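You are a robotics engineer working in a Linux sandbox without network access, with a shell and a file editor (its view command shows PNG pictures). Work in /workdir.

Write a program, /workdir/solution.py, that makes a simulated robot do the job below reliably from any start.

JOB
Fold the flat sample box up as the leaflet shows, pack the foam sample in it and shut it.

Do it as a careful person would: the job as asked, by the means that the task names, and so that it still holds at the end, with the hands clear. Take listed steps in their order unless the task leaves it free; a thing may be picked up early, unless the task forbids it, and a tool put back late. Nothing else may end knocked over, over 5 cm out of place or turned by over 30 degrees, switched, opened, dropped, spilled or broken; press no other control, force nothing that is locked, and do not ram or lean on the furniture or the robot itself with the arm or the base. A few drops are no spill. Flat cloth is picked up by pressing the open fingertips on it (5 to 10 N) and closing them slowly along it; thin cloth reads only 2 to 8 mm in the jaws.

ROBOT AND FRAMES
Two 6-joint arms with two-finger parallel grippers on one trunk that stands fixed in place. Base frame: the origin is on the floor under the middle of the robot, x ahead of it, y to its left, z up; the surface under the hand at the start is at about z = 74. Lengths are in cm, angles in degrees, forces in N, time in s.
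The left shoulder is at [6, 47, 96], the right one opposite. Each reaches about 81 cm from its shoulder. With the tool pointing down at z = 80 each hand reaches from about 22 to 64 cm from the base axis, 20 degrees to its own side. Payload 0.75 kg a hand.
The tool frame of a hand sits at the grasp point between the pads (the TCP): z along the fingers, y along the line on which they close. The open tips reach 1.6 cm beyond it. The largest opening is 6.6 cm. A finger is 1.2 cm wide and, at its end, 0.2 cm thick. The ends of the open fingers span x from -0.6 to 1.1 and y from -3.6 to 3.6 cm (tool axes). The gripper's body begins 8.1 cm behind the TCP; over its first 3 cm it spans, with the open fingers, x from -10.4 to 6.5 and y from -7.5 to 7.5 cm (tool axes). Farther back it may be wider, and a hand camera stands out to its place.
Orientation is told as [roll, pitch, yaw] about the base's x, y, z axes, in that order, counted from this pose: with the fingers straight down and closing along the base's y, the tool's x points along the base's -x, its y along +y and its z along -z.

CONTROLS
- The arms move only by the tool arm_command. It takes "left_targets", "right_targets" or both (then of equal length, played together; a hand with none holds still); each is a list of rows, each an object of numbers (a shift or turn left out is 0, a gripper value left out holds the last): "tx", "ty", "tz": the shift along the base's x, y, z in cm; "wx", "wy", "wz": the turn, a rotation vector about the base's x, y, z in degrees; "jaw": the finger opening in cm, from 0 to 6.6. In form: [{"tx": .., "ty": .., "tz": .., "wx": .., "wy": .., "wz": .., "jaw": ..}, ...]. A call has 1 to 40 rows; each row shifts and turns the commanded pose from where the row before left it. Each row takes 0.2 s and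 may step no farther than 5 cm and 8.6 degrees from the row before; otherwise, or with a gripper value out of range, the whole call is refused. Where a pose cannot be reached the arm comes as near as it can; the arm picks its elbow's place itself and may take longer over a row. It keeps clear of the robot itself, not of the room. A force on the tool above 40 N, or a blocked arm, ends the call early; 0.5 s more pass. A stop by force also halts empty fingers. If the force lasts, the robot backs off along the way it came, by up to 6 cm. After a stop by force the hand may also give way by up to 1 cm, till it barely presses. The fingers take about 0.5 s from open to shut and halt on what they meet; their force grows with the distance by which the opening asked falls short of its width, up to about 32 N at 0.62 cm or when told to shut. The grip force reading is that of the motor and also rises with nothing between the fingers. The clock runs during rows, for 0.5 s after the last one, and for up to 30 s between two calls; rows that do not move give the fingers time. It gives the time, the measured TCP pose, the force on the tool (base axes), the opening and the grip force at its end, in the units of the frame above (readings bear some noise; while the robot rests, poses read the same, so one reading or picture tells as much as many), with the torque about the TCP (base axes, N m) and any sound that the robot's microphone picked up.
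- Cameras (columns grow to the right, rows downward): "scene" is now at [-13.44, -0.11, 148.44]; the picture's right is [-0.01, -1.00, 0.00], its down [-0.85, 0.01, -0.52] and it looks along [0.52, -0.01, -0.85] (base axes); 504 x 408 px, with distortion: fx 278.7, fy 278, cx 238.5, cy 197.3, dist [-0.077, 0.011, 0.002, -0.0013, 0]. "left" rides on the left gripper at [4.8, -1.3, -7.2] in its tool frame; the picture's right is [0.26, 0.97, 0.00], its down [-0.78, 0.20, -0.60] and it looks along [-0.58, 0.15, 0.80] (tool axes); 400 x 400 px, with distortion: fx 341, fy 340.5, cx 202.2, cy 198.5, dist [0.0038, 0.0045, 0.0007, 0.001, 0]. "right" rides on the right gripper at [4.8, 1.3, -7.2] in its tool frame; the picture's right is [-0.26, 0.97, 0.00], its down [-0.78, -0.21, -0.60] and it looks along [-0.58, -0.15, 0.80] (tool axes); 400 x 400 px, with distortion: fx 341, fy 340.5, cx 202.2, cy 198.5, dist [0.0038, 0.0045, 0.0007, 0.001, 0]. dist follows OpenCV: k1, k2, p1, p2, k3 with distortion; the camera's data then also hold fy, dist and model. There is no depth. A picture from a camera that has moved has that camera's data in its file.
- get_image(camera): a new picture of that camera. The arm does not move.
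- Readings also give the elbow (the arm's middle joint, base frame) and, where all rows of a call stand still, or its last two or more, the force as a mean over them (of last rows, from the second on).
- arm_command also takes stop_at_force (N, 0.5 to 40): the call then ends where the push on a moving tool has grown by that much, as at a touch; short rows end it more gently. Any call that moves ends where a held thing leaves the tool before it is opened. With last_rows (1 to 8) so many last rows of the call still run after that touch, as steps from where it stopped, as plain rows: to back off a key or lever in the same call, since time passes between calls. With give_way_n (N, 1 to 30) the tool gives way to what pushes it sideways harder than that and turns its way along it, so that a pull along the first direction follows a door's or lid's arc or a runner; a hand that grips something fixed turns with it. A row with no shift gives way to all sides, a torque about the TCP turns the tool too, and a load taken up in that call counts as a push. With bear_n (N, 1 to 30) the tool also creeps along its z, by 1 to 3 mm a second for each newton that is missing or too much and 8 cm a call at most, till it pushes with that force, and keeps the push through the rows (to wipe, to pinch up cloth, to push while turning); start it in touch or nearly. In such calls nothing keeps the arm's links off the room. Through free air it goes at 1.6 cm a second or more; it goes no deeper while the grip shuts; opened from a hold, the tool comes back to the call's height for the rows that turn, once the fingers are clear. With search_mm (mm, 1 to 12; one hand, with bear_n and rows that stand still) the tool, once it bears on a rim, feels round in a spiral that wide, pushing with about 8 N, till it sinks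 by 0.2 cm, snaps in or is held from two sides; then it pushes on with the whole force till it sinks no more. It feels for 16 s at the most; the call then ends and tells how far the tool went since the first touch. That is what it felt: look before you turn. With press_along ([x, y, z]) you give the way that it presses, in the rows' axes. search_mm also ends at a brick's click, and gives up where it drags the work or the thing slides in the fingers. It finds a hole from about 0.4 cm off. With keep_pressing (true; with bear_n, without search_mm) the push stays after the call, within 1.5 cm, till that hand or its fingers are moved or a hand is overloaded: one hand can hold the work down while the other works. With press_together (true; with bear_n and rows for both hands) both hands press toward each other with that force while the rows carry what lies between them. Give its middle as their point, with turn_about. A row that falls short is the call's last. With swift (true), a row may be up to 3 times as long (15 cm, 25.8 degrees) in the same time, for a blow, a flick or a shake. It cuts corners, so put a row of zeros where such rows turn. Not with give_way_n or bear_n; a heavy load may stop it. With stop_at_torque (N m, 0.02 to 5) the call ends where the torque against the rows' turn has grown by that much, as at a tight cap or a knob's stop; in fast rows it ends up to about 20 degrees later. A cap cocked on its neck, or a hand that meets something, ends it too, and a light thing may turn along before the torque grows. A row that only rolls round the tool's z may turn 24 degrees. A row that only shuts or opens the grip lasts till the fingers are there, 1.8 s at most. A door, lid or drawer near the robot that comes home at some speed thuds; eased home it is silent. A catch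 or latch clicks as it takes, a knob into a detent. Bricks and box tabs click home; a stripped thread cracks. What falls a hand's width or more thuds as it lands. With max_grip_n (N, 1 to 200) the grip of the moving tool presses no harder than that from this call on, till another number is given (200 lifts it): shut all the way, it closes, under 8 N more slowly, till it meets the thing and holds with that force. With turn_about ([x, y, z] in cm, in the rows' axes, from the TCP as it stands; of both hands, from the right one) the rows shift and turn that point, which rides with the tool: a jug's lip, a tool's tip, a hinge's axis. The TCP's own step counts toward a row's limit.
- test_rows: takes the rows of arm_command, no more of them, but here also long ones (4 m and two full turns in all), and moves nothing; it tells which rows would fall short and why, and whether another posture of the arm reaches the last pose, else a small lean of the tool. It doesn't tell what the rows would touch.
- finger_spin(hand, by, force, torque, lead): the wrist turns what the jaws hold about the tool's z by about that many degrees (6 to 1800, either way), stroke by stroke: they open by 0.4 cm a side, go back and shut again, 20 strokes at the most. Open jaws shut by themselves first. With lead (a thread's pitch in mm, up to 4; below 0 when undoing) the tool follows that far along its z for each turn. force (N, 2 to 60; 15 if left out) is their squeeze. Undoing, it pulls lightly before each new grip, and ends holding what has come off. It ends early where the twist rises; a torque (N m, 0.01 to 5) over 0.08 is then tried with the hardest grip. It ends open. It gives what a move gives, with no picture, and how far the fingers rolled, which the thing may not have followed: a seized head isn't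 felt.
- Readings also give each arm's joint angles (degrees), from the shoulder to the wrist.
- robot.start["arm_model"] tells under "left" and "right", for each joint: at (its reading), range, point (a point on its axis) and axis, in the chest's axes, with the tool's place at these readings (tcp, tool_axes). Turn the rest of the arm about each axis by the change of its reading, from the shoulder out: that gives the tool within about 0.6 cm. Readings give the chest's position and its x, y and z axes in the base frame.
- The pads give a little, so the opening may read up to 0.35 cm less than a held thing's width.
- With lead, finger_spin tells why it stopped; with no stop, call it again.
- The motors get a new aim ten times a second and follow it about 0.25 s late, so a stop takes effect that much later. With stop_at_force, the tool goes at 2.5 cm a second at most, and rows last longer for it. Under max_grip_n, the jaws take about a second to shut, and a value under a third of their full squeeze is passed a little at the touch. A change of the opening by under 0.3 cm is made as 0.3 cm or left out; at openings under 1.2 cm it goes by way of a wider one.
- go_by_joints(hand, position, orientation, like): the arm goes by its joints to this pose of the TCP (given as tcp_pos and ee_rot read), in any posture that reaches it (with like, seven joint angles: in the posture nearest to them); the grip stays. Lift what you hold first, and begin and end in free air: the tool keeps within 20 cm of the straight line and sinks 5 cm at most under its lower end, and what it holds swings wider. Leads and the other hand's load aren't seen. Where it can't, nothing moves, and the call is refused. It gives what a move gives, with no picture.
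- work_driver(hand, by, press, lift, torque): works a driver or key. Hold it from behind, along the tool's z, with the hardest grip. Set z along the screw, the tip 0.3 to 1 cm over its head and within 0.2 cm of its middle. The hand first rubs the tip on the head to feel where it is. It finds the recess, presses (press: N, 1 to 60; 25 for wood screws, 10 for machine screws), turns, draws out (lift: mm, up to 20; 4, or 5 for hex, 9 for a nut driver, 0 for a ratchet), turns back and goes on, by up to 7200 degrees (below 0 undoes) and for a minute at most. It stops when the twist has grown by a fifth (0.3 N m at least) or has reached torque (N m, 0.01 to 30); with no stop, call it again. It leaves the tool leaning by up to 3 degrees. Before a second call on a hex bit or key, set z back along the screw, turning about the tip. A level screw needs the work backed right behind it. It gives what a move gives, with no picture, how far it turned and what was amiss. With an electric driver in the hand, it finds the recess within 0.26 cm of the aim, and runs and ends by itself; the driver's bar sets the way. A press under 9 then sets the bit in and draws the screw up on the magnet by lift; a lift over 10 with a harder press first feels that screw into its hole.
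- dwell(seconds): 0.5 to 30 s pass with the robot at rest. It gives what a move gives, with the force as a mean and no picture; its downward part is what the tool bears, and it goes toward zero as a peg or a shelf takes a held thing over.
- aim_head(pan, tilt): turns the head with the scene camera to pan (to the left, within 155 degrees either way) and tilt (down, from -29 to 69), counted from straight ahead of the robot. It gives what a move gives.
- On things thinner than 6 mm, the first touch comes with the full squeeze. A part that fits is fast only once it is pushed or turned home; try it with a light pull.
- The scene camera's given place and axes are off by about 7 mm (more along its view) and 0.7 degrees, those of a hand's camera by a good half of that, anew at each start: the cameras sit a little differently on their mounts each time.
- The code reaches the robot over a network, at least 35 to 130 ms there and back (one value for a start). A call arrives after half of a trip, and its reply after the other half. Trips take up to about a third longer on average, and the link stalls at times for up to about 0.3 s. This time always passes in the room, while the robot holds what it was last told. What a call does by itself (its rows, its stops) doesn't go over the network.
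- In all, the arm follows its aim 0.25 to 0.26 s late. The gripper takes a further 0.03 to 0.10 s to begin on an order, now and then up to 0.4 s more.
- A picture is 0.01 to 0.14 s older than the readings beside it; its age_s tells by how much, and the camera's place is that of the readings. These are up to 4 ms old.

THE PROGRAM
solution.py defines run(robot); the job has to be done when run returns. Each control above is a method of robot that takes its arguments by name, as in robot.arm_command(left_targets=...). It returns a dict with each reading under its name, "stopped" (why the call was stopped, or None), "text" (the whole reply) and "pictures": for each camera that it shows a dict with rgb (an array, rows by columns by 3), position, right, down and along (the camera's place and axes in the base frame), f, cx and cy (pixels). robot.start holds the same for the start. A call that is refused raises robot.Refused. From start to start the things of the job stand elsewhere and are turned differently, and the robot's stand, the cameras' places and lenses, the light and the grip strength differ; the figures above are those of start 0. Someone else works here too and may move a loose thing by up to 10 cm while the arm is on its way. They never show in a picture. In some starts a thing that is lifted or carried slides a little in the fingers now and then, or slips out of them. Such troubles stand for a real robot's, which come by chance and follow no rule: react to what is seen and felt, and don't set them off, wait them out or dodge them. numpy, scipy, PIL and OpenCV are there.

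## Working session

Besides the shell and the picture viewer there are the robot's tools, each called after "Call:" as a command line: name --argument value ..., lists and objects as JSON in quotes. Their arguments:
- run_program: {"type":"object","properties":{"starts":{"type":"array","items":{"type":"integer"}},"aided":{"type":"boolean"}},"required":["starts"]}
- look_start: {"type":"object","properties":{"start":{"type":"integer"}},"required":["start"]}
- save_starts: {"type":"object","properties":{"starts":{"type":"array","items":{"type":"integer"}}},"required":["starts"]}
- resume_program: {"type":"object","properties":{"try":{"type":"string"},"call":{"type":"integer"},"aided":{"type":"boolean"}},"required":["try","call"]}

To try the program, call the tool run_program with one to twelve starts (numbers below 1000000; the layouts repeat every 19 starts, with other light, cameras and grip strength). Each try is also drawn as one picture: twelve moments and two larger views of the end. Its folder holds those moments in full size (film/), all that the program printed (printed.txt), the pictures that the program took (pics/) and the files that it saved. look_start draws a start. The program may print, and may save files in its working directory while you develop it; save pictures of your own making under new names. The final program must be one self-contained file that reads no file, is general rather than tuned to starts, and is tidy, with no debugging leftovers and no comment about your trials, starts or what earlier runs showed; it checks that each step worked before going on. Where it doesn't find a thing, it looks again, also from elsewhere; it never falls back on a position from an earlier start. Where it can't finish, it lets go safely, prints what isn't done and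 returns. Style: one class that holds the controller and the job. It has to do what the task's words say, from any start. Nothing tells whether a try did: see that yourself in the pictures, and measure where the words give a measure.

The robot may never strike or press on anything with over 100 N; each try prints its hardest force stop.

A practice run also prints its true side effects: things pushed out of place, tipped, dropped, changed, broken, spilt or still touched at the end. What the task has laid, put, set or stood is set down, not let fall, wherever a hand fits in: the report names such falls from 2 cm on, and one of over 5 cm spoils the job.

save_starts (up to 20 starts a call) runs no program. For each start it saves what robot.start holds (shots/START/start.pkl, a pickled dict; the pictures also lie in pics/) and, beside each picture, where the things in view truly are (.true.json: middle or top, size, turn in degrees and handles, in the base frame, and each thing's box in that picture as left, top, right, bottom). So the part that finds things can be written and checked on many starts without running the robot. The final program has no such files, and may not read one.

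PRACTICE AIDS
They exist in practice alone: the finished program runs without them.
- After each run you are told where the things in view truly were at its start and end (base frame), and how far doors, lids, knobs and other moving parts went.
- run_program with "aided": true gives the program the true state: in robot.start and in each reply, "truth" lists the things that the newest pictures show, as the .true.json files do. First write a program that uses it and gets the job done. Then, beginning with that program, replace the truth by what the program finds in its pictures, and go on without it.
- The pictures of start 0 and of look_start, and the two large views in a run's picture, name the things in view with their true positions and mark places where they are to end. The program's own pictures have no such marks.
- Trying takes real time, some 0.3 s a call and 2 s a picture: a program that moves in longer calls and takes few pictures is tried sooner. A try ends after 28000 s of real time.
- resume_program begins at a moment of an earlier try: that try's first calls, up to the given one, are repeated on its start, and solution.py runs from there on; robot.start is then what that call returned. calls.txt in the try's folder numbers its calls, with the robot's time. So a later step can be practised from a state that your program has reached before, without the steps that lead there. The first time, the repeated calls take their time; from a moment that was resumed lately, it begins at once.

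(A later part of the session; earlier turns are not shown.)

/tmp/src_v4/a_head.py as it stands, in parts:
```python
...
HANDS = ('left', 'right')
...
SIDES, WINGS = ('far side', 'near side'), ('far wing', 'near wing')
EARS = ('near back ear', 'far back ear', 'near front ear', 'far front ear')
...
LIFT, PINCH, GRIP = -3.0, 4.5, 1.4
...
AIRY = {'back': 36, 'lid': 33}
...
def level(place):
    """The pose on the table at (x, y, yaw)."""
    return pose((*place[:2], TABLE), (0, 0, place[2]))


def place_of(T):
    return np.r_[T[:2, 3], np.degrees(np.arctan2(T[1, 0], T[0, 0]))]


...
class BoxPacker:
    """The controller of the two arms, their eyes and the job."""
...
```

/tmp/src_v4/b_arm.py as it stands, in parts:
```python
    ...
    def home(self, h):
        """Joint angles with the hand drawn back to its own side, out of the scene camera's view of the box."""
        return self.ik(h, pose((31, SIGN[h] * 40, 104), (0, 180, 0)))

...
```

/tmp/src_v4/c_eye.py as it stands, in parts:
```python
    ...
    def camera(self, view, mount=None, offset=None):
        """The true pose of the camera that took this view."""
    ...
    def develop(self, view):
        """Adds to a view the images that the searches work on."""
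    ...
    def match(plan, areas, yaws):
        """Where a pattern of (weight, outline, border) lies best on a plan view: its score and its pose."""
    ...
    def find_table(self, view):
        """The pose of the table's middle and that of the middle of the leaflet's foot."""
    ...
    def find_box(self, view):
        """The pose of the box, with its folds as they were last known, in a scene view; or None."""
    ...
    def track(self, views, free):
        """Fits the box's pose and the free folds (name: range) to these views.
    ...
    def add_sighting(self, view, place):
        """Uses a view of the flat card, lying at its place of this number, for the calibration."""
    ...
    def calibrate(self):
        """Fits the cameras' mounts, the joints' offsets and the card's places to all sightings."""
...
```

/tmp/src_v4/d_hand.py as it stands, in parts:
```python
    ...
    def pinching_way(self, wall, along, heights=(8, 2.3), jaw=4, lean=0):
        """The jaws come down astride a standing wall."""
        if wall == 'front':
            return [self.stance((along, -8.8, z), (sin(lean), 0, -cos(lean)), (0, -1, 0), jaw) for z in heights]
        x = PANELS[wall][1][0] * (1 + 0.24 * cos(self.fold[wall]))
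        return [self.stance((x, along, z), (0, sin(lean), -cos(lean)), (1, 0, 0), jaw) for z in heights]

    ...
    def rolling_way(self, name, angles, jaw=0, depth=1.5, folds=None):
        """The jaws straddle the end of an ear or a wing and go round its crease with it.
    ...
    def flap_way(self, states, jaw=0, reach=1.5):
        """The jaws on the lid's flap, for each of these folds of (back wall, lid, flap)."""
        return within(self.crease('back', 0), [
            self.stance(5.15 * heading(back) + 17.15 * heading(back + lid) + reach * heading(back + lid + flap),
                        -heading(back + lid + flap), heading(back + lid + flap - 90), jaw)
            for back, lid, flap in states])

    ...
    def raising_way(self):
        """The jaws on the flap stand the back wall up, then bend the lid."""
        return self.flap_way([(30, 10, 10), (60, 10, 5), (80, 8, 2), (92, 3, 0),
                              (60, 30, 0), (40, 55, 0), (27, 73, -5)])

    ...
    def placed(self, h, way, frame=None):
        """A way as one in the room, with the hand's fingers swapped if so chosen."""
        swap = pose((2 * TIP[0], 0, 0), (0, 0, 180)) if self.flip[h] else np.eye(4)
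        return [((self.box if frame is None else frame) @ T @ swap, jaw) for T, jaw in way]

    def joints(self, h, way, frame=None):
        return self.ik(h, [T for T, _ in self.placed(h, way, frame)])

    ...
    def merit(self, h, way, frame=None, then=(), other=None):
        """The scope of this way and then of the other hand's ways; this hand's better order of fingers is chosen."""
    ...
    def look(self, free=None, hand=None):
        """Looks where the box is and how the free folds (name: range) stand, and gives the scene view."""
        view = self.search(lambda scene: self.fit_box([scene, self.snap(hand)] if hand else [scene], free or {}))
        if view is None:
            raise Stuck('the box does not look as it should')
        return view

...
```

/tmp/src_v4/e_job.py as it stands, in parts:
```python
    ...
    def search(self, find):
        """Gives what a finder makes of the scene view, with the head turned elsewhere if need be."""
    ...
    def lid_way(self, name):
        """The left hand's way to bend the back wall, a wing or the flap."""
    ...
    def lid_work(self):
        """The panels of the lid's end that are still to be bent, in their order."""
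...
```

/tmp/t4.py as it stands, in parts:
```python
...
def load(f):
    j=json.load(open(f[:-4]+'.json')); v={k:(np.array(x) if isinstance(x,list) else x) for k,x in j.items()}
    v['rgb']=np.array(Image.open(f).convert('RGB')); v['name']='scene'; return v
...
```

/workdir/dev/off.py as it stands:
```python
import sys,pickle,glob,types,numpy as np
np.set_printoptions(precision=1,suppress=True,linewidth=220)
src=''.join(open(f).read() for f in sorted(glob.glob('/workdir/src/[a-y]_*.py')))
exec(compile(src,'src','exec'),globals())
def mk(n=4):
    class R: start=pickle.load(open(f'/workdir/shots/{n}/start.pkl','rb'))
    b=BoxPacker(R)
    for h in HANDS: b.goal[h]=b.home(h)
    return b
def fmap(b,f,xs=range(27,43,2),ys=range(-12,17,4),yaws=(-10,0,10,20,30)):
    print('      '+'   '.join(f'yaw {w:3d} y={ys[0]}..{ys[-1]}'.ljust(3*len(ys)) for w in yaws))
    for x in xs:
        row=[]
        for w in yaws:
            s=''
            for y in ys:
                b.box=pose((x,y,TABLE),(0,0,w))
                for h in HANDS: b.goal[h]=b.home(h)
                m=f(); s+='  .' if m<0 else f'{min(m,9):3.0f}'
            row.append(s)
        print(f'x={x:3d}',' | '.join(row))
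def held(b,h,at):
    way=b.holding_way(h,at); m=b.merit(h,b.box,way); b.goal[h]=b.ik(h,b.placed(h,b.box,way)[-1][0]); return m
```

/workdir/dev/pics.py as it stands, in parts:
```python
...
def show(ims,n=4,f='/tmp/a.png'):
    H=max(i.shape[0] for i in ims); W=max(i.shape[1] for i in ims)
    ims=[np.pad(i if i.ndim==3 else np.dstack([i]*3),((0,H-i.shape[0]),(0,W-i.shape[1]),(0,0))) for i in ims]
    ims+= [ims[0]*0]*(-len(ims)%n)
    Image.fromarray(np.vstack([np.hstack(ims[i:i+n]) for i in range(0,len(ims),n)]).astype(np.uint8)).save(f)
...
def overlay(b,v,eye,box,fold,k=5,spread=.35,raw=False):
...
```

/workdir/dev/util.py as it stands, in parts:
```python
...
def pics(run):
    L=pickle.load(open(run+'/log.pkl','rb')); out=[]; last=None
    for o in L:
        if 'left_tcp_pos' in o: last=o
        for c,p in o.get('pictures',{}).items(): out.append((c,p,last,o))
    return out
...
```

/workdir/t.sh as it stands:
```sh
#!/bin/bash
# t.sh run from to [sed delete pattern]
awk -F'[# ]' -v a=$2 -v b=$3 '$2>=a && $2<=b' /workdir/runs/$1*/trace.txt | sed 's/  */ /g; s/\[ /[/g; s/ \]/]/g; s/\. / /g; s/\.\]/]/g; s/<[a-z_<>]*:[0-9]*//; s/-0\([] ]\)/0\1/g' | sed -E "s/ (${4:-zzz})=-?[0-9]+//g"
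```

```bash
cd /workdir && sed -n 1,150p src/d_hand.py
```

```text
    # ------------------------------------------------------------------ ways: lists of (pose, jaw) in the box's frame

    def crease(self, name, along, folds=None):
        """A frame on this panel's crease: x leads on from its parent, z is the way it folds."""
        parent, at, way, _ = PANELS[name]
        at = (at[0], along) if way[0] else (along, at[1])
        T = pose((*at, CARD / 2), (0, 0, np.degrees(np.arctan2(way[1], way[0]))))
        return self.panel_poses(np.eye(4), {**self.fold, **(folds or {})})[parent] @ T

    @staticmethod
    def stance(at, point, across, jaw=OPEN, finger=0):
        """(pose, jaw) with the tool pointing this way and its jaws closing along across.

        With finger 0 the spot midway between the fingertips is at the given place; with 1 or -1
        the inner edge of the fingertip on that side of across.
        """
        y = unit(across)
        z = unit(point - y * (y @ point))
        T = np.eye(4)
        T[:3, :3] = np.transpose([np.cross(y, z), y, z])
        T[:3, 3] = np.asarray(at, float) - T[:3, :3] @ (TIP + [0, finger * jaw / 2, 0])
        return T, jaw

    def chisel(self, u, z, tilt=5, lean=0, jaw=OPEN):
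        """In a crease's frame: the outer finger's tip at (u, z), its face sloping outward by tilt."""
        point = (-sin(tilt) * cos(lean), -sin(lean), -cos(tilt) * cos(lean))
        return self.stance((u, 0, z + 0.48 * abs(sin(lean))), point, (cos(tilt), 0, -sin(tilt)), jaw, 1)

    def holding_way(self, h, at, height=CARD, lean=32, yaw=0, jaw=OPEN):
        """Both fingertips come down on this spot, with the tool leaning to its own side."""
        point, turn = (0, -SIGN[h] * sin(lean), -cos(lean)), spin(2, yaw)
        jaw = 0.5 if height == CARD and len(self.standing_walls()) > 1 else jaw
        return [self.stance((*at, height + 0.48 * sin(lean) + z), turn @ point, turn[:, 0], jaw)
                for z in (max(8 - height, 4), 1, 0)]

    def pinching_way(self, wall, along, heights=(8, 2.3), jaw=4, lean=0):
        """The jaws come down astride a standing wall."""
        if wall == 'front':
            return [self.stance((along, -8.8, z), (sin(lean), 0, -cos(lean)), (0, -1, 0), jaw) for z in heights]
        x = PANELS[wall][1][0] * (1 + 0.24 * cos(self.fold[wall]))
        return [self.stance((x, along, z), (0, sin(lean), -cos(lean)), (1, 0, 0), jaw) for z in heights]

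    @staticmethod
    def tipped(wall, angle):
        """The box tipped up by this side wall, about the crease across from it."""
        x = PANELS[wall][1][0]
        return pose((-x, 0, 0), (0, -np.sign(x) * angle, 0)) @ pose((x, 0, 0))

    def tipping_way(self, wall, along, lean, angles, slant=0):
        """The jaws take a side wall, slanting it in by so much to gain room, and tip the floor up by it."""
        way = self.pinching_way(wall, along, jaw=4 + slant / 10, lean=lean)
        return (within(self.tipped(SIDES[wall == SIDES[0]], -slant), way)
                + [(self.tipped(wall, a) @ way[-1][0], 0) for a in angles])

    def prying_way(self, name, along, bite=1.5, tilt=6, yaw=0):
        """A fingertip comes down beside a flat side's edge, bears on it, takes it up in an arc and leaves it."""
        table = -CARD / 2
        spots = [(SIDE + 0.8, z) for z in (7, 0.6, table)]
        spots += [((SIDE - bite) * cos(a), table + SIDE * sin(a)) for a in (0, 10, 20, 30, 40)]
        spots.append((SIDE + 0.8, spots[-1][1]))
        T, jaw = self.chisel(0, 0, tilt)
        return within(self.crease(name, along), [(pose((u, 0, z), (0, 0, yaw)) @ T, jaw) for u, z in spots])

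    def sweeping_way(self, h, name, along, angles):
        """The outer finger's face takes a side by its edge through these angles, then its tip pushes it over."""
        lean, way = 20 * SIGN[h] * PANELS[name][2][0], []
        for a in angles:
            if a <= 90:
                u, z = SIDE * cos(a) - sin(5) - 0.3 * cos(a), max(SIDE * sin(a) - 1.1, 0.1)
            else:
                u, z = (SIDE - 1.1) * cos(a) + CARD / 2, (SIDE - 1.1) * sin(a) - cos(a) * CARD / 2
            way.append(self.chisel(u, z, 5 * np.clip((130 - a) / 40, 0, 1), lean * np.clip((a - 30) / 60, 0, 1)))
        return within(self.crease(name, along), way)

    def rolling_way(self, name, angles, jaw=0, depth=1.5, folds=None):
        """The jaws straddle the end of an ear or a wing and go round its crease with it.

        On a wing they slant away from the crease, to keep the inner finger off the lid.
        """
        parent, at, way, outline = PANELS[name]
        along, slant = (29.3, 20) if name in WINGS else (np.sign(at[0]) * 14.44, 0)
        inward = np.mean(outline, 0) - ((at[0], along) if way[0] else (along, at[1]))
        point = np.array([-sin(slant), np.sign(way[0] * inward[1] - way[1] * inward[0]) * cos(slant), 0])
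        frame = self.crease(name, along, folds if name in WINGS else {parent: 88})
        grip, _ = self.stance((3.5 + slant / 40, 0, 0) + depth * point, point, (0, 0, 1))
        return [(frame @ pose(turn=(0, -a, 0)) @ grip, jaw) for a in angles]

    @staticmethod
    def inner_spot(front, inner, reach):
        """In the front crease's frame: a spot on the inner wall's outer face, with the two walls folded so."""
        return (5.25 * heading(front) + 0.5 * heading(front + min(0.8 * inner, 95)) + reach * heading(front + inner)
                + CARD / 2 * heading(front + inner - 90))[::2]

    def lifting_way(self):
        """A finger slips under the inner wall of the tipped box, lifts the front wall by it and draws back."""
        spots = [(12, 5), (11.8, 0.65), (9.6, 0.65)]
        spots += [self.inner_spot(front, 8, 3.6) for front in (10, 25, 40, 55, 70, 88, 65, 40, 22)]
        return within(self.crease('front', LIFT), [self.chisel(*p, 50) for p in spots + [(17, 4)]])

    def tucking_way(self):
        """One finger backs the front wall while the other takes the inner wall over its top and down inside."""
        way = []
        for front, inner in ((26, 0), (48, 0), (70, 0), (88, 5), (90, 25), (90, 45), (88, 62), (85, 76), (83, 90),
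                             (84, 105), (85, 120), (86, 135), (87, 150)):
            spot = self.inner_spot(front, max(inner, min(self.fold['inner'], 105)), 4.2)
            u, z = spot - 3.5 * heading(front)[::2] - (CARD / 2, 0)
            tilt = np.clip(np.degrees(np.arctan2(z, -u)) if z > 0 else 0, 0, 55)
            jaw = min(np.hypot(u, max(z, 0)) + 0.3, 6.4, (spot[1] - 1) / max(sin(tilt), 0.01))
            way.append(self.chisel(*(spot + jaw * heading(-tilt)[::2]), tilt, 0, jaw))
        way.insert(0, (pose((4, 0, 0)) @ way[0][0], way[0][1]))
        return within(self.crease('front', PINCH), way) + self.pinching_way('front', PINCH, [1.1], 0)

    def latching_way(self, y=-8.65):
        """One fingertip of the left hand comes down on the top of the doubled wall, near its end."""
        point, across = np.array([sin(4), -sin(24), -cos(24)]), (cos(4), 0, sin(4))
        return [self.stance((-7.5, y, z), point, across, 3.5, 1) for z in (9, 6.6, 5.5)]

    def flap_way(self, states, jaw=0, reach=1.5):
        """The jaws on the lid's flap, for each of these folds of (back wall, lid, flap)."""
        return within(self.crease('back', 0), [
            self.stance(5.15 * heading(back) + 17.15 * heading(back + lid) + reach * heading(back + lid + flap),
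                        -heading(back + lid + flap), heading(back + lid + flap - 90), jaw)
            for back, lid, flap in states])

    def dressing_way(self):
        """The fingertips push each back ear in, lest the back wall jam on one that stands out."""
        spots = [(6, 12.5, 9), *((x, y, 3) for x in (6, -6) for y in (12, 7.8, 12)), (-6, 12.5, 9)]
        return [self.stance(at, (0, -sin(10), -cos(10)), (0, 1, 0), 0) for at in spots]

    def slipping_way(self):
        """A finger waits at the end of the flat lid's flap and goes under it; the jaws grip it."""
        way = within(self.crease('back', 0), [self.chisel(u, z, 50) for u, z in ((28, 5), (28, 0.65), (23.5, 0.65))])
        return way + self.flap_way([(5, 3, 32)], 3) + self.flap_way([(5, 3, 32)])

    def raising_way(self):
        """The jaws on the flap stand the back wall up, then bend the lid."""
        return self.flap_way([(30, 10, 10), (60, 10, 5), (80, 8, 2), (92, 3, 0),
                              (60, 30, 0), (40, 55, 0), (27, 73, -5)])

    def pushing_way(self, states):
        """The left fingertips behind the lid, for each (back wall, lid, reach along the lid or down the wall, gap)."""
        way = []
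        for back, lid, reach, gap in states:
            slope, side = back + lid * (reach > 0), np.interp(back + lid, (125, 150), (40, 55))
            gap += CARD / 2 + 0.48 * abs(cos(slope - side))
            way.append(self.stance(5.15 * heading(back) + reach * heading(slope) + gap * heading(slope - 90),
                                   -heading(side), (0, 1, 0), 3))
        return within(self.crease('back', 0), way)
```

```bash
cd /workdir && python3 dev/seq.py 094_start281 357 435 && cp /tmp/a.png /tmp/b.png && python3 dev/seq.py 094_start285 360 476 && cat > /tmp/t5.py <<'E'
exec(open('/workdir/dev/off.py').read())
b=BoxPacker.__new__(BoxPacker); b.__dict__.update(pickle.load(open('/workdir/runs/093_start273/ck_prepare_lid2.pkl','rb')))
grip=b.pinching_way('front',0,(8,GRIP))
for place,back,lid,nw in (((33.3,1,-8),4,27,10),((33.3,1,-8),8,31,10),((33.3,1,-8),28,28,10),((37.8,-3.8,1),6,24,10),((37.8,-3.8,1),10,28,10),((37.8,-3.8,1),28,28,10)):
    b.box=level(place); b.fold.update({'back':back,'lid':lid,'near wing':nw,'far wing':88}); b.bends.update({'back':1,'far wing':1})
    for h in HANDS: b.goal[h]=b.home(h)
    left=b.lid_work(); b.merit('right',grip,then=b.lid_way(left[0])); b.goal['right']=b.joints('right',grip)[-1]
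    now=[(back,lid,max(0,30-back-lid))]; name='near wing'; way=b.rolling_way(name,np.linspace(nw,163,16),folds=AIRY)
    print(place,back,lid,left,'planned',[round(b.merit('left',w),1) for n in left[:2] for w in b.lid_way(n)],
      'take',round(b.merit('left',b.flap_way(now,4,7)+b.flap_way(now,0,1.5)+b.raising_way()),1),
      'roll',round(b.merit('left',b.rolling_way(name,[nw],3.5,-7)+way[::3]+way[10:11]+b.rolling_way(name,[90],2.7,-7,AIRY)),1),
      'start',round(b.merit('left',b.rolling_way(name,[nw],3.5,-7)),1), b.placed('left',b.rolling_way(name,[nw],3.5,-7))[0][0][:3,3])
E
python3 /tmp/t5.py; grep -n "def room" -A28 src/b_arm.py; sed -n 520,545p <(cat src/e_job.py) >/dev/null
```

```text
(33.3, 1, -8) 4 27 ['back', 'near wing', 'flap'] planned [np.float64(4.2), np.float64(3.8), np.float64(4.7)] take 8.0 roll -30.0 start 0.0 [22.3 36.4 87.5]
(33.3, 1, -8) 8 31 ['near wing', 'flap'] planned [np.float64(4.7), np.float64(5.8)] take 10.0 roll -30.0 start 0.2 [22.  34.4 90.5]
(33.3, 1, -8) 28 28 ['near wing', 'flap'] planned [np.float64(4.7), np.float64(5.8)] take 10.3 roll 5.0 start 5.2 [21.2 28.5 96.6]
(37.8, -3.8, 1) 6 24 ['back', 'near wing', 'flap'] planned [np.float64(3.8), np.float64(-3.1), np.float64(5.9)] take -3.1 roll -30.0 start -2.9 [21.4 29.7 87.4]
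(37.8, -3.8, 1) 10 28 ['near wing', 'flap'] planned [np.float64(5.9), np.float64(5.8)] take -3.1 roll -30.0 start -0.7 [21.4 27.6 90.3]
(37.8, -3.8, 1) 28 28 ['near wing', 'flap'] planned [np.float64(5.9), np.float64(5.8)] take -3.1 roll 6.2 start 6.2 [21.  21.3 96.5]
185:    def room(self, h, q, jaw=OPEN, other=None, transit=False):
186-        """The least gap to the furniture and the robot itself; in transit also to the box and the foam."""
187-        centres, radii = self.balls(h, q, jaw)
188-        gaps = [(centres[..., 2] - TABLE - radii)[:, 0 if transit else 8:], self.leaflet_gap(centres) - radii]
189-        if not transit:
190-            gaps.append(self.on_table(centres[:, :2][centres[:, :2, 2] < TABLE + 0.8]) + 1)
191-        elif self.box is not None:
192-            gaps.append(np.linalg.norm(centres[:, :18, None] - self.standing_points(), axis=-1) - radii[:18, None])
193-        # The robot guards itself by its uncorrected readings and with a margin; what is left beyond that is surer.
194-        centres = self.balls(h, q - self.offset[h], jaw)[0]
195-        gaps.append(1.5 * (np.linalg.norm(np.maximum(centres[..., ::2] - PLATFORM, 0), axis=-1) - radii - 1.8))
196-        if other is not False:
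197-            o = OTHER[h]
198-            other, opening = (self.goal[o], self.jaw[o] or 1) if other is None else (other, OPEN)
199-            theirs, sizes = self.balls(o, other - self.offset[o], opening)
200-            distances = np.linalg.norm(centres[:, :, None] - theirs[:, None], axis=-1)
201-            gaps.append(2 * (distances - radii[:, None] - sizes - 1))
202-        return min(g.min(initial=99) for g in gaps)
203-
204-    def leaflet_gap(self, points):
205-        """How far these points are from the leaflet, which leans back on its stand."""
206-        if self.leaflet is None:
207-            return np.full(np.shape(points)[:-1], 99.0)
208-        u, v, w = np.moveaxis(carry(inverse(self.leaflet), points), -1, 0)
209-        beyond = np.array([w * sin(15) - u * cos(15), np.abs(v) - LEAFLET[0] / 2, w - LEAFLET[1]])
210-        return np.linalg.norm(np.maximum(beyond, 0), axis=0) + np.minimum(beyond.max(0), 0)
211-
212-    def standing_points(self):
213-        points = self.edge_points(self.box, self.fold)[0][::2]
```

View /tmp/b.png

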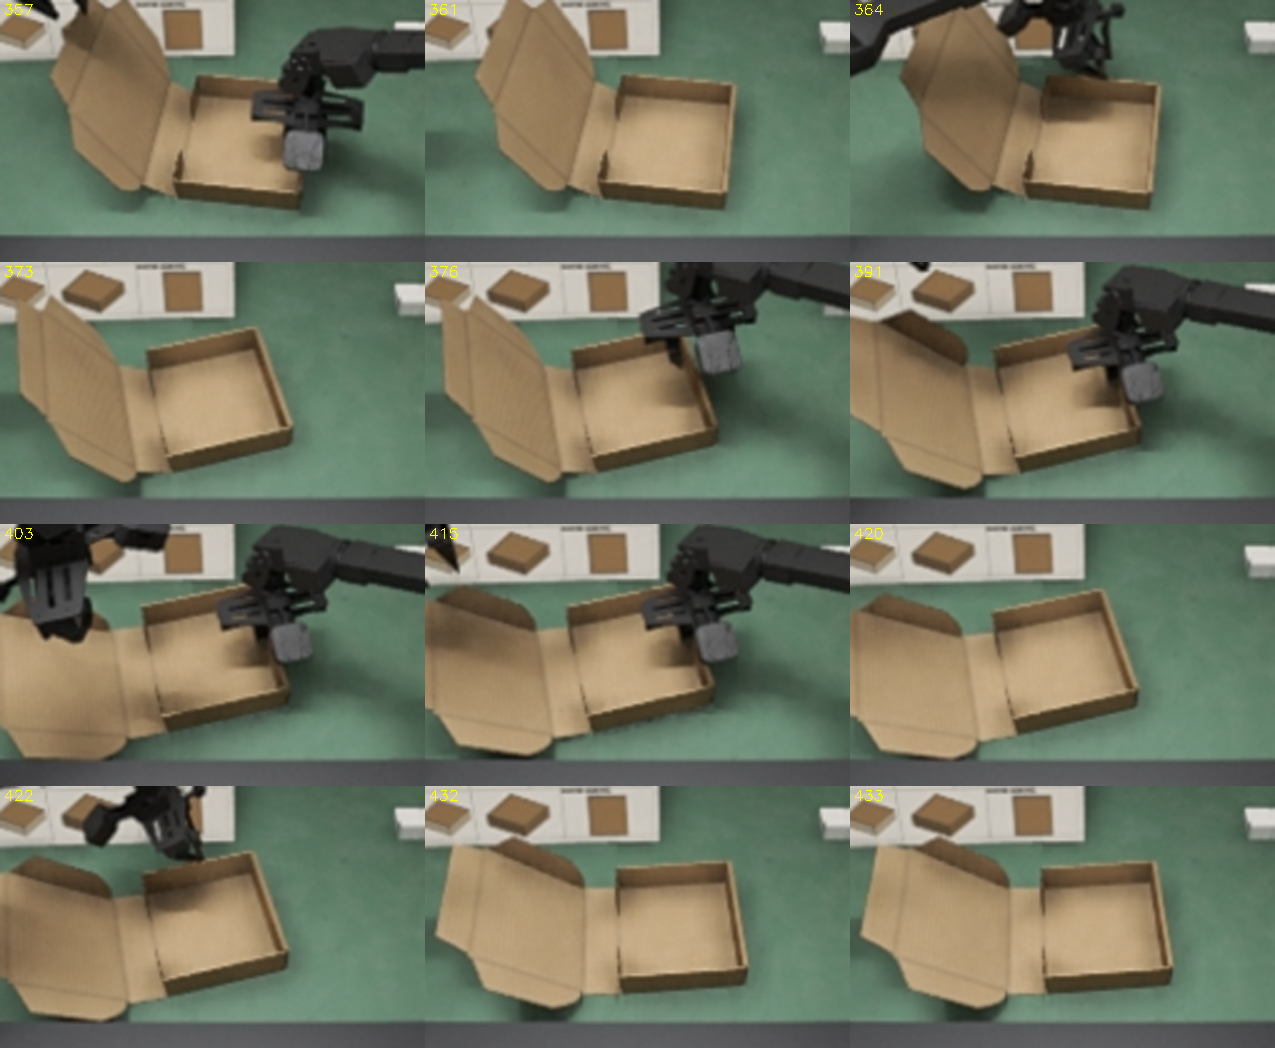

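View /tmp/a.png

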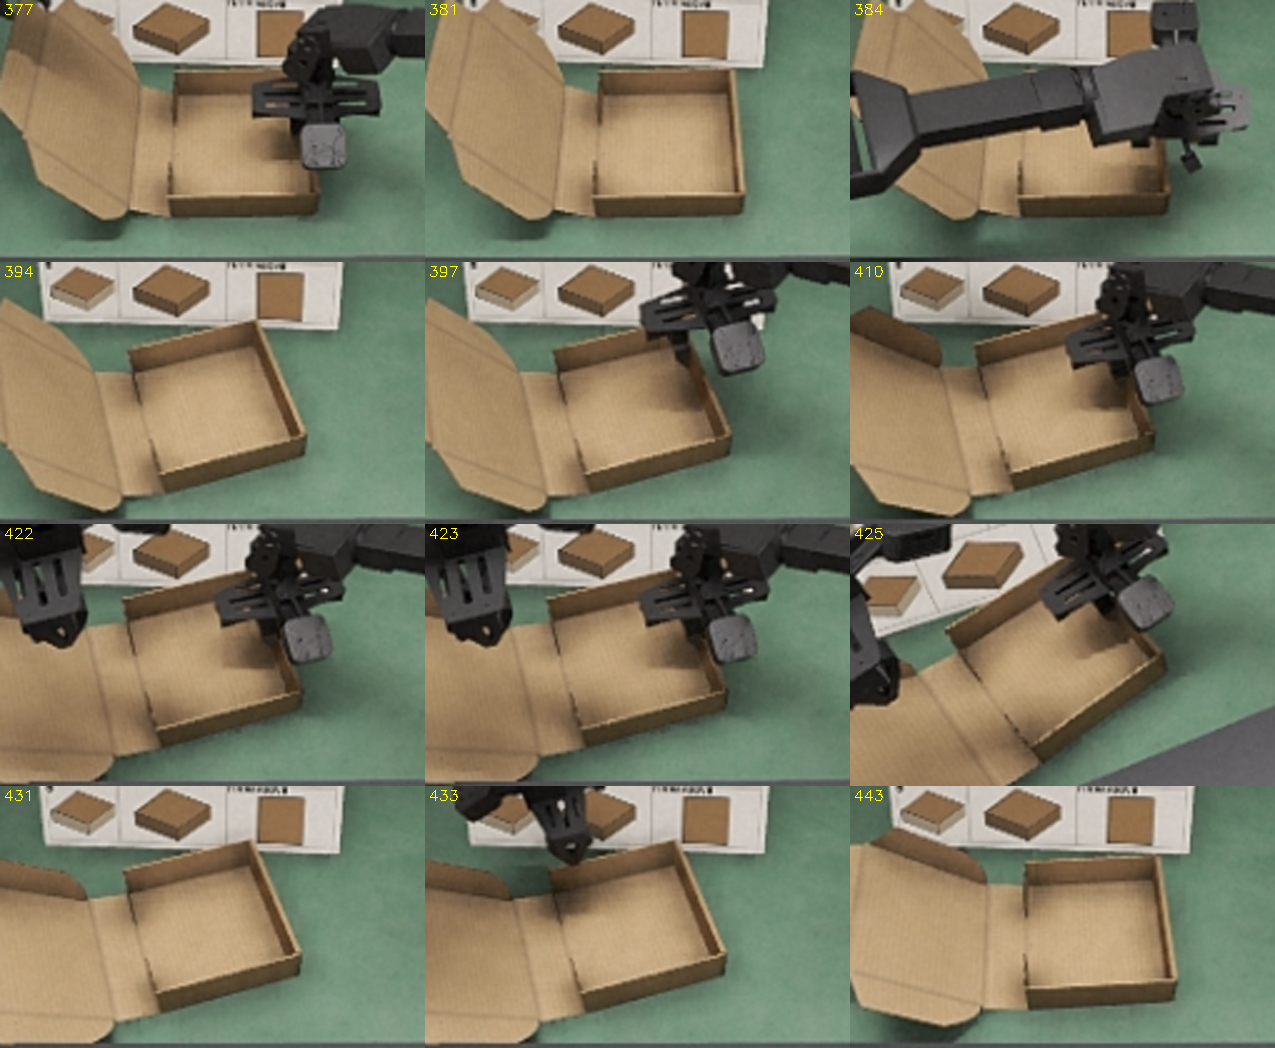

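```bash
cd /workdir && python3 - <<'E'
import glob,re,os
for f in sorted(glob.glob('runs/0[89]*/out.txt')):
    t=open(f).read()
    if '== prepare_lid' not in t: continue
    t=t[t.index('== prepare_lid'):].split('== pack_foam')[0]
    seq=[]
    for l in t.split('\n'):
        m=re.match(r' #(\d+) look \d+/\d+ \[([^]]*)\].* back=(-?\d+)(?:\((-?\d+)\))? lid=(-?\d+)(?:\((-?\d+)\))?.* fw=(-?\d+)(?:\((-?\d+)\))? nw=(-?\d+)(?:\((-?\d+)\))?',l)
        if m and 'flap' not in l: 
            g=m.groups(); seq=[s for s in seq if s[0]!=g[0]]+[(g[0],g[1],*[(g[i],g[i+1]) for i in (2,4,6,8)])]
    tb=[int(s[2][1] or s[2][0]) for s in seq]
    up=[i for i,b in enumerate(tb) if b>15]
    if up and min(tb[up[0]:])<18: print(f[5:-8],*[f"\n   {s[0]} [{s[1]}] "+' '.join(f'{a}({b})' for a,b in s[2:]) for s in seq[up[0]:]])
E
cat > /tmp/t6.py <<'E'
import glob,json,re,cv2,numpy as np
num=lambda f:int(re.search(r'/(\d+)_\w+\.png',f)[1])
ims=[]
for r,ns in (('094_start281',(391,403,415)),('094_start285',(410,422,496))):
    for n in ns: ims.append(cv2.resize(cv2.imread(f'/workdir/runs/{r}/pics/{n}_scene.png')[30:270,40:360],None,fx=1.5,fy=1.5,interpolation=cv2.INTER_CUBIC))
import pickle
L=pickle.load(open('/workdir/runs/093_start275/log.pkl','rb'))
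for n in (385,396,401): ims.append(cv2.resize([l for l in L if l['n']==n][0]['view']['rgb'][30:270,40:360,::-1],None,fx=1.5,fy=1.5,interpolation=cv2.INTER_CUBIC))
cv2.imwrite('/tmp/a.png',np.vstack([np.hstack(ims[i:i+3]) for i in range(0,9,3)]))
E
python3 /tmp/t6.py; ./t.sh 093_start275 385 397 'zzz' | cut -c1-190; sed -n 352,377p runs/094_start281/calls.txt | awk '{printf "%s:%s:%s ", $1,$2,substr($4,1,3)}'; echo; sed -n 372,411p runs/094_start285/calls.txt | awk '{printf "%s:%s:%s ", $1,$2,substr($4,1,3)}'
```

```text
089_start207 
   544 [36.6 -0.1 -0.5] 25(26) 11(31) 92(1) 46(11) 
   548 [36.5 -0.1 -0.5] 30(26) 28(31) 2(1) 9(11) 
   562 [31.6 -3.9 -0. ] 30(26) 27(31) 0(1) 9(11) 
   575 [32.3 -3.9  0.1] 23(24) 30(31) 87(89) 2(11) 
   587 [32.6 -3.8 -0.6] 35(26) 21(32) 13(89) 90(89) 
   598 [32.7 -3.6 -0.3] 13(9) 24(28) 87(89) 93(89)
#386 travel:463 l:[-15.6 25 21.3] miss[0 0.1 -0.4] j3.48 [37.8 5.9 15.2] tilt 1 front=90 top=90 inner=90 back=26 lid=31 flap=-3 fs=90 ffe=90 fbe=87 fw=90 ns=89 nw=13
#387 roll:1257 l:[-12.7 21.2 13.4] miss[0 -0.2 0.6] j3.48 [37.8 5.9 15] tilt 1 front=90 top=90 inner=90 back=26 lid=31 flap=-3 fs=90 ffe=90 fbe=87 fw=90 ns=89 nw=13
#388 settle:376 l:[-12.7 20.8 14.4] miss[0 0.1 -0.4] j3.48 [37.9 6 14.8] tilt 1 front=90 top=90 inner=90 back=26 lid=31 flap=-3 fs=90 ffe=90 fbe=87 fw=90 ns=89 nw=13
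#389 settle:376 l:[-12.6 21 13.6] miss[-0.1 -0.1 0.4] j3.48 [37.9 6 14.8] tilt 1 front=90 top=90 inner=90 back=26 lid=31 flap=-3 fs=90 ffe=90 fbe=87 fw=90 ns=89 nw=13
#390 settle:376 l:[-12.7 20.7 14.5] miss[0 0.2 -0.5] j3.48 [37.9 6 14.8] tilt 1 front=90 top=90 inner=90 back=26 lid=31 flap=-3 fs=90 ffe=90 fbe=87 fw=90 ns=89 nw=13
#391 roll:1259 l:[-12.8 21.1 13.5] miss[0.1 -0.2 0.6] j0.08 [37.9 5.9 15.2] tilt 2 front=90 top=90 inner=91 back=19 lid=38 flap=-3 fs=90 ffe=90 fbe=87 fw=90 ns=89 nw=10
#392 roll:1266 l:[-6.1 16.5 17] miss[0 0 -0.3] j0.08 [37.8 5.8 15.9] tilt 3 front=90 top=90 inner=91 back=36 lid=34 flap=-19 fs=90 ffe=90 fbe=87 fw=90 ns=89 nw=149
#393 roll:1266 l:[-6.1 17.1 16.4] miss[0.2 0 0.1] j0.16 [37.8 5.6 16.8] tilt 3 front=90 top=90 inner=91 back=29 lid=39 flap=-18 fs=90 ffe=90 fbe=87 fw=90 ns=89 nw=153
#395 roll:1269 l:[-8.9 14.8 26.1] miss[-0.3 0 -0.3] j2.68 [37.8 6 15.3] tilt 2 front=90 top=90 inner=91 back=29 lid=32 fs=90 ffe=90 fbe=87 fw=90 ns=89 nw=89
#397 travel:463 l:[2.2 35.3 28.5] miss[0.1 -0.2 -0.1] j2.68 [37.8 6 15.2] tilt 2 front=90 top=90 inner=91 back=29 lid=32 fs=90 ffe=90 fbe=87 fw=90 ns=89 nw=89
352:817.7:arm 353:819.5:arm 354:820.3:arm 355:821.1:arm 356:822.0:arm 357:829.0:arm 358:829.9:arm 359:834.5:dwe 360:840.5:arm 361:840.7:get 362:848.7:arm 363:849.6:arm 364:851.4:arm 365:852.2:arm 366:853.0:arm 367:853.9:arm 368:854.7:arm 369:861.8:arm 370:862.8:arm 371:867.4:dwe 372:873.5:arm 373:873.6:get 374:883.0:arm 375:885.2:arm 376:886.6:arm 377:887.4:arm 
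372:837.4:arm 373:839.3:arm 374:840.6:arm 375:847.6:arm 376:848.6:arm 377:853.1:dwe 378:859.1:arm 379:859.2:get 380:867.0:arm 381:868.4:arm 382:870.3:arm 383:871.0:arm 384:871.8:arm 385:872.6:arm 386:873.9:arm 387:880.8:arm 388:882.2:arm 389:886.8:dwe 390:892.8:arm 391:892.8:get 392:897.7:get 393:905.1:aim 394:905.1:get 395:912.0:aim 396:916.0:arm 397:917.6:arm 398:924.6:arm 399:926.0:arm 400:926.0:get 401:934.3:arm 402:934.3:get 403:936.3:arm 404:937.1:arm 405:938.0:arm 406:938.8:arm 407:940.0:arm 408:942.2:arm 409:943.0:arm 410:944.4:arm 411:951.4:arm 
```

View /tmp/a.png

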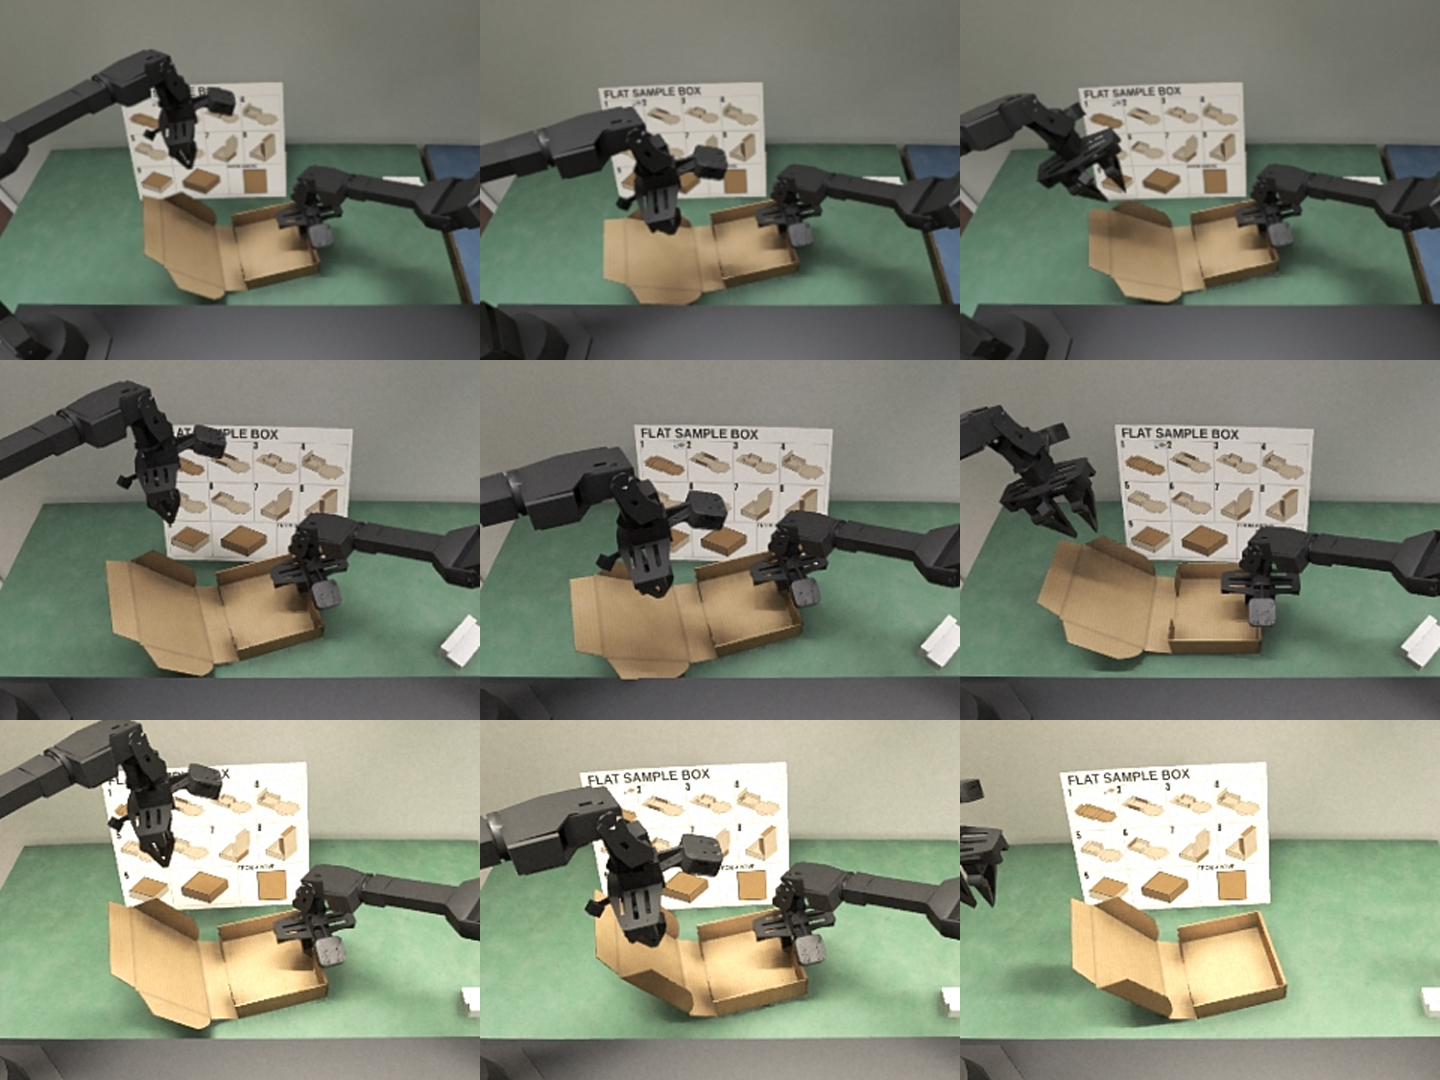

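```bash
cd /workdir && cat > /tmp/t7.py <<'E'
exec(open('/workdir/dev/pics.py').read())
import re
def load(d,n):
    f=f'{d}/pics/{n:03d}_scene'; j=json.load(open(f+'.json')); v={k:(np.array(x) if isinstance(x,list) else x) for k,x in j.items()}
    v['rgb']=np.array(Image.open(f+'.png').convert('RGB')); v['name']='scene'; return v
ims=[]
for s,pre,n,place in ((281,373,391,(37.5,5,15)),(285,394,410,(38,4,15))):
    d=f'/workdir/runs/094_start{s}'; b=mk(4); b.hues={}; b.aim_head=lambda *a:0
    v=b.develop(load(d,5)); b.box=None; b.box=b.find_box(v); b.add_sighting(v,1); b.calibrate(); b.table,b.leaflet=b.find_table(v)
    b.fold.update(dict.fromkeys(('front','top','inner',*SIDES,*EARS),90)); b.fold.update({'back':30,'lid':30,'flap':-2,'near wing':10}); b.box=level(place)
    free={'back':(0,70),'lid':(-15,60),'far wing':(0,20),'near wing':(0,20)}
    for k in (pre,n):
        v=b.develop(load(d,k)); b.snap=lambda c:v
        if k==n: b.fold.update(AIRY); b.fold['far wing']=90; free['far wing']=(0,110)
        box,fold=b.box,dict(b.fold)
        b.look(free); print(s,k,place_of(b.box),{x:round(b.fold[x]) for x in free},b.track([v],free),{x:round(b.fold[x]) for x in free})
        if k==n:
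            ims.append(overlay(b,v,b.camera(v),b.box,b.fold,4)); 
            for bk,ld in ((28,30),(20,30),(12,30),(22,22)):
                b.box,b.fold=box,{**fold,'back':bk,'lid':ld}; r=b.track([v],free); print('   from',bk,ld,r,place_of(b.box),{x:round(b.fold[x]) for x in free})
            ims.append(overlay(b,v,b.camera(v),b.box,b.fold,4))
show(ims,2)
E
python3 /tmp/t7.py; python3 - <<'E'
# grip of the wings in the aided runs: true folds and finger place at the settle before closing
import glob,re
for f in sorted(glob.glob('/workdir/runs/09[013]*/trace.txt'))+sorted(glob.glob('/workdir/runs/08[89]*/trace.txt')):
    T=open(f).read().split('\n'); out=[]
    for i,l in enumerate(T):
        if 'roll:' in l and ' l:' in l and ' j0' in l and ' j3' in T[i-1] and 'inner=' in l and 'back=' in l:
            g=lambda l,k:(re.search(' '+k+r'=(-?\d+)',l) or [0,'?'])[1]
            y=re.search(r'l:\[ ?(-?[\d.]+)',l)[1]
            out.append(('N' if y[0]=='-' else 'F')+f" {g(T[i-1],'back')}+{g(T[i-1],'lid')}>{g(l,'back')}+{g(l,'lid')} nw{g(T[i-1],'nw')}>{g(l,'nw')}")
    print(f.split('/')[-2],' | '.join(out))
E
```

```text
281 373 [37.6  6.1 14.9] {'back': 36, 'lid': 28, 'far wing': 0, 'near wing': 9} (np.int64(486), np.int64(12)) {'back': 36, 'lid': 27, 'far wing': 0, 'near wing': 9}
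281 391 [37.9  6.4 14.9] {'back': 26, 'lid': 29, 'far wing': 89, 'near wing': 3} (np.int64(410), np.int64(17)) {'back': 26, 'lid': 30, 'far wing': 89, 'near wing': 3}
   from 28 30 (np.int64(412), np.int64(15)) [37.9  6.4 14.8] {'back': 26, 'lid': 29, 'far wing': 89, 'near wing': 3}
   from 20 30 (np.int64(407), np.int64(15)) [37.9  6.4 14.6] {'back': 25, 'lid': 31, 'far wing': 89, 'near wing': 3}
   from 12 30 (np.int64(407), np.int64(20)) [37.9  6.2 14.5] {'back': 24, 'lid': 30, 'far wing': 90, 'near wing': 2}
   from 22 22 (np.int64(407), np.int64(19)) [37.9  6.2 14.8] {'back': 26, 'lid': 29, 'far wing': 90, 'near wing': 3}
090_start211 
090_start249 
090_start250 
090_start252 
090_start253 
090_start255 
090_start259 
090_start264 
090_start65 
090_start79 
091_start211 F 23+29>22+30 nw10>10 | N 23+29>15+38 nw10>9
091_start249 F 28+34>29+35 nw9>9 | N 24+34>18+40 nw9>5
091_start250 F 29+27>30+28 nw4>4
091_start253 F 24+31>26+30 nw?>? | N 26+33>26+33 nw?>?
091_start255 F 28+30>29+32 nw?>? | N 28+31>22+37 nw1>?
091_start264 F 30+30>32+31 nw?>? | N 28+30>23+35 nw12>8
091_start65 F 29+31>31+31 nw?>? | N 29+31>28+33 nw10>3
091_start79 F 30+29>31+30 nw14>14 | N 29+30>21+40 nw14>10
093_start12 F 24+29>25+29 nw?>? | N 25+30>14+41 nw7>?
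093_start273 F 25+30>26+30 nw?>? | N 26+30>18+39 nw10>9
093_start275 F 27+30>29+30 nw13>13 | N 26+31>19+38 nw13>10
089_start207 F 26+31>26+31 nw?>? | N 24+31>19+33 nw11>4 | N 9+28>9+28 nw89>89
089_start211 N 22+33>12+40 nw1>7
089_start57 F 25+31>25+31 nw6>6 | N 25+31>21+36 nw6>4
089_start62 F 27+30>26+33 nw?>? | N 28+32>24+37 nw6>4
089_start65 F 27+32>28+31 nw?>? | N 27+33>30+29 nw10>7
089_start79 F 25+29>26+30 nw9>9 | N 27+31>18+42 nw9>8Traceback (most recent call last):
  File "/tmp/t7.py", line 9, in <module>
    v=b.develop(load(d,5)); b.box=None; b.box=b.find_box(v); b.add_sighting(v,1); b.calibrate(); b.table,b.leaflet=b.find_table(v)
                ~~~~^^^^^
  File "/tmp/t7.py", line 4, in load
    f=f'{d}/pics/{n:03d}_scene'; j=json.load(open(f+'.json')); v={k:(np.array(x) if isinstance(x,list) else x) for k,x in j.items()}
                                             ~~~~^^^^^^^^^^^
FileNotFoundError: [Errno 2] No such file or directory: '/workdir/runs/094_start285/pics/005_scene.json'
```

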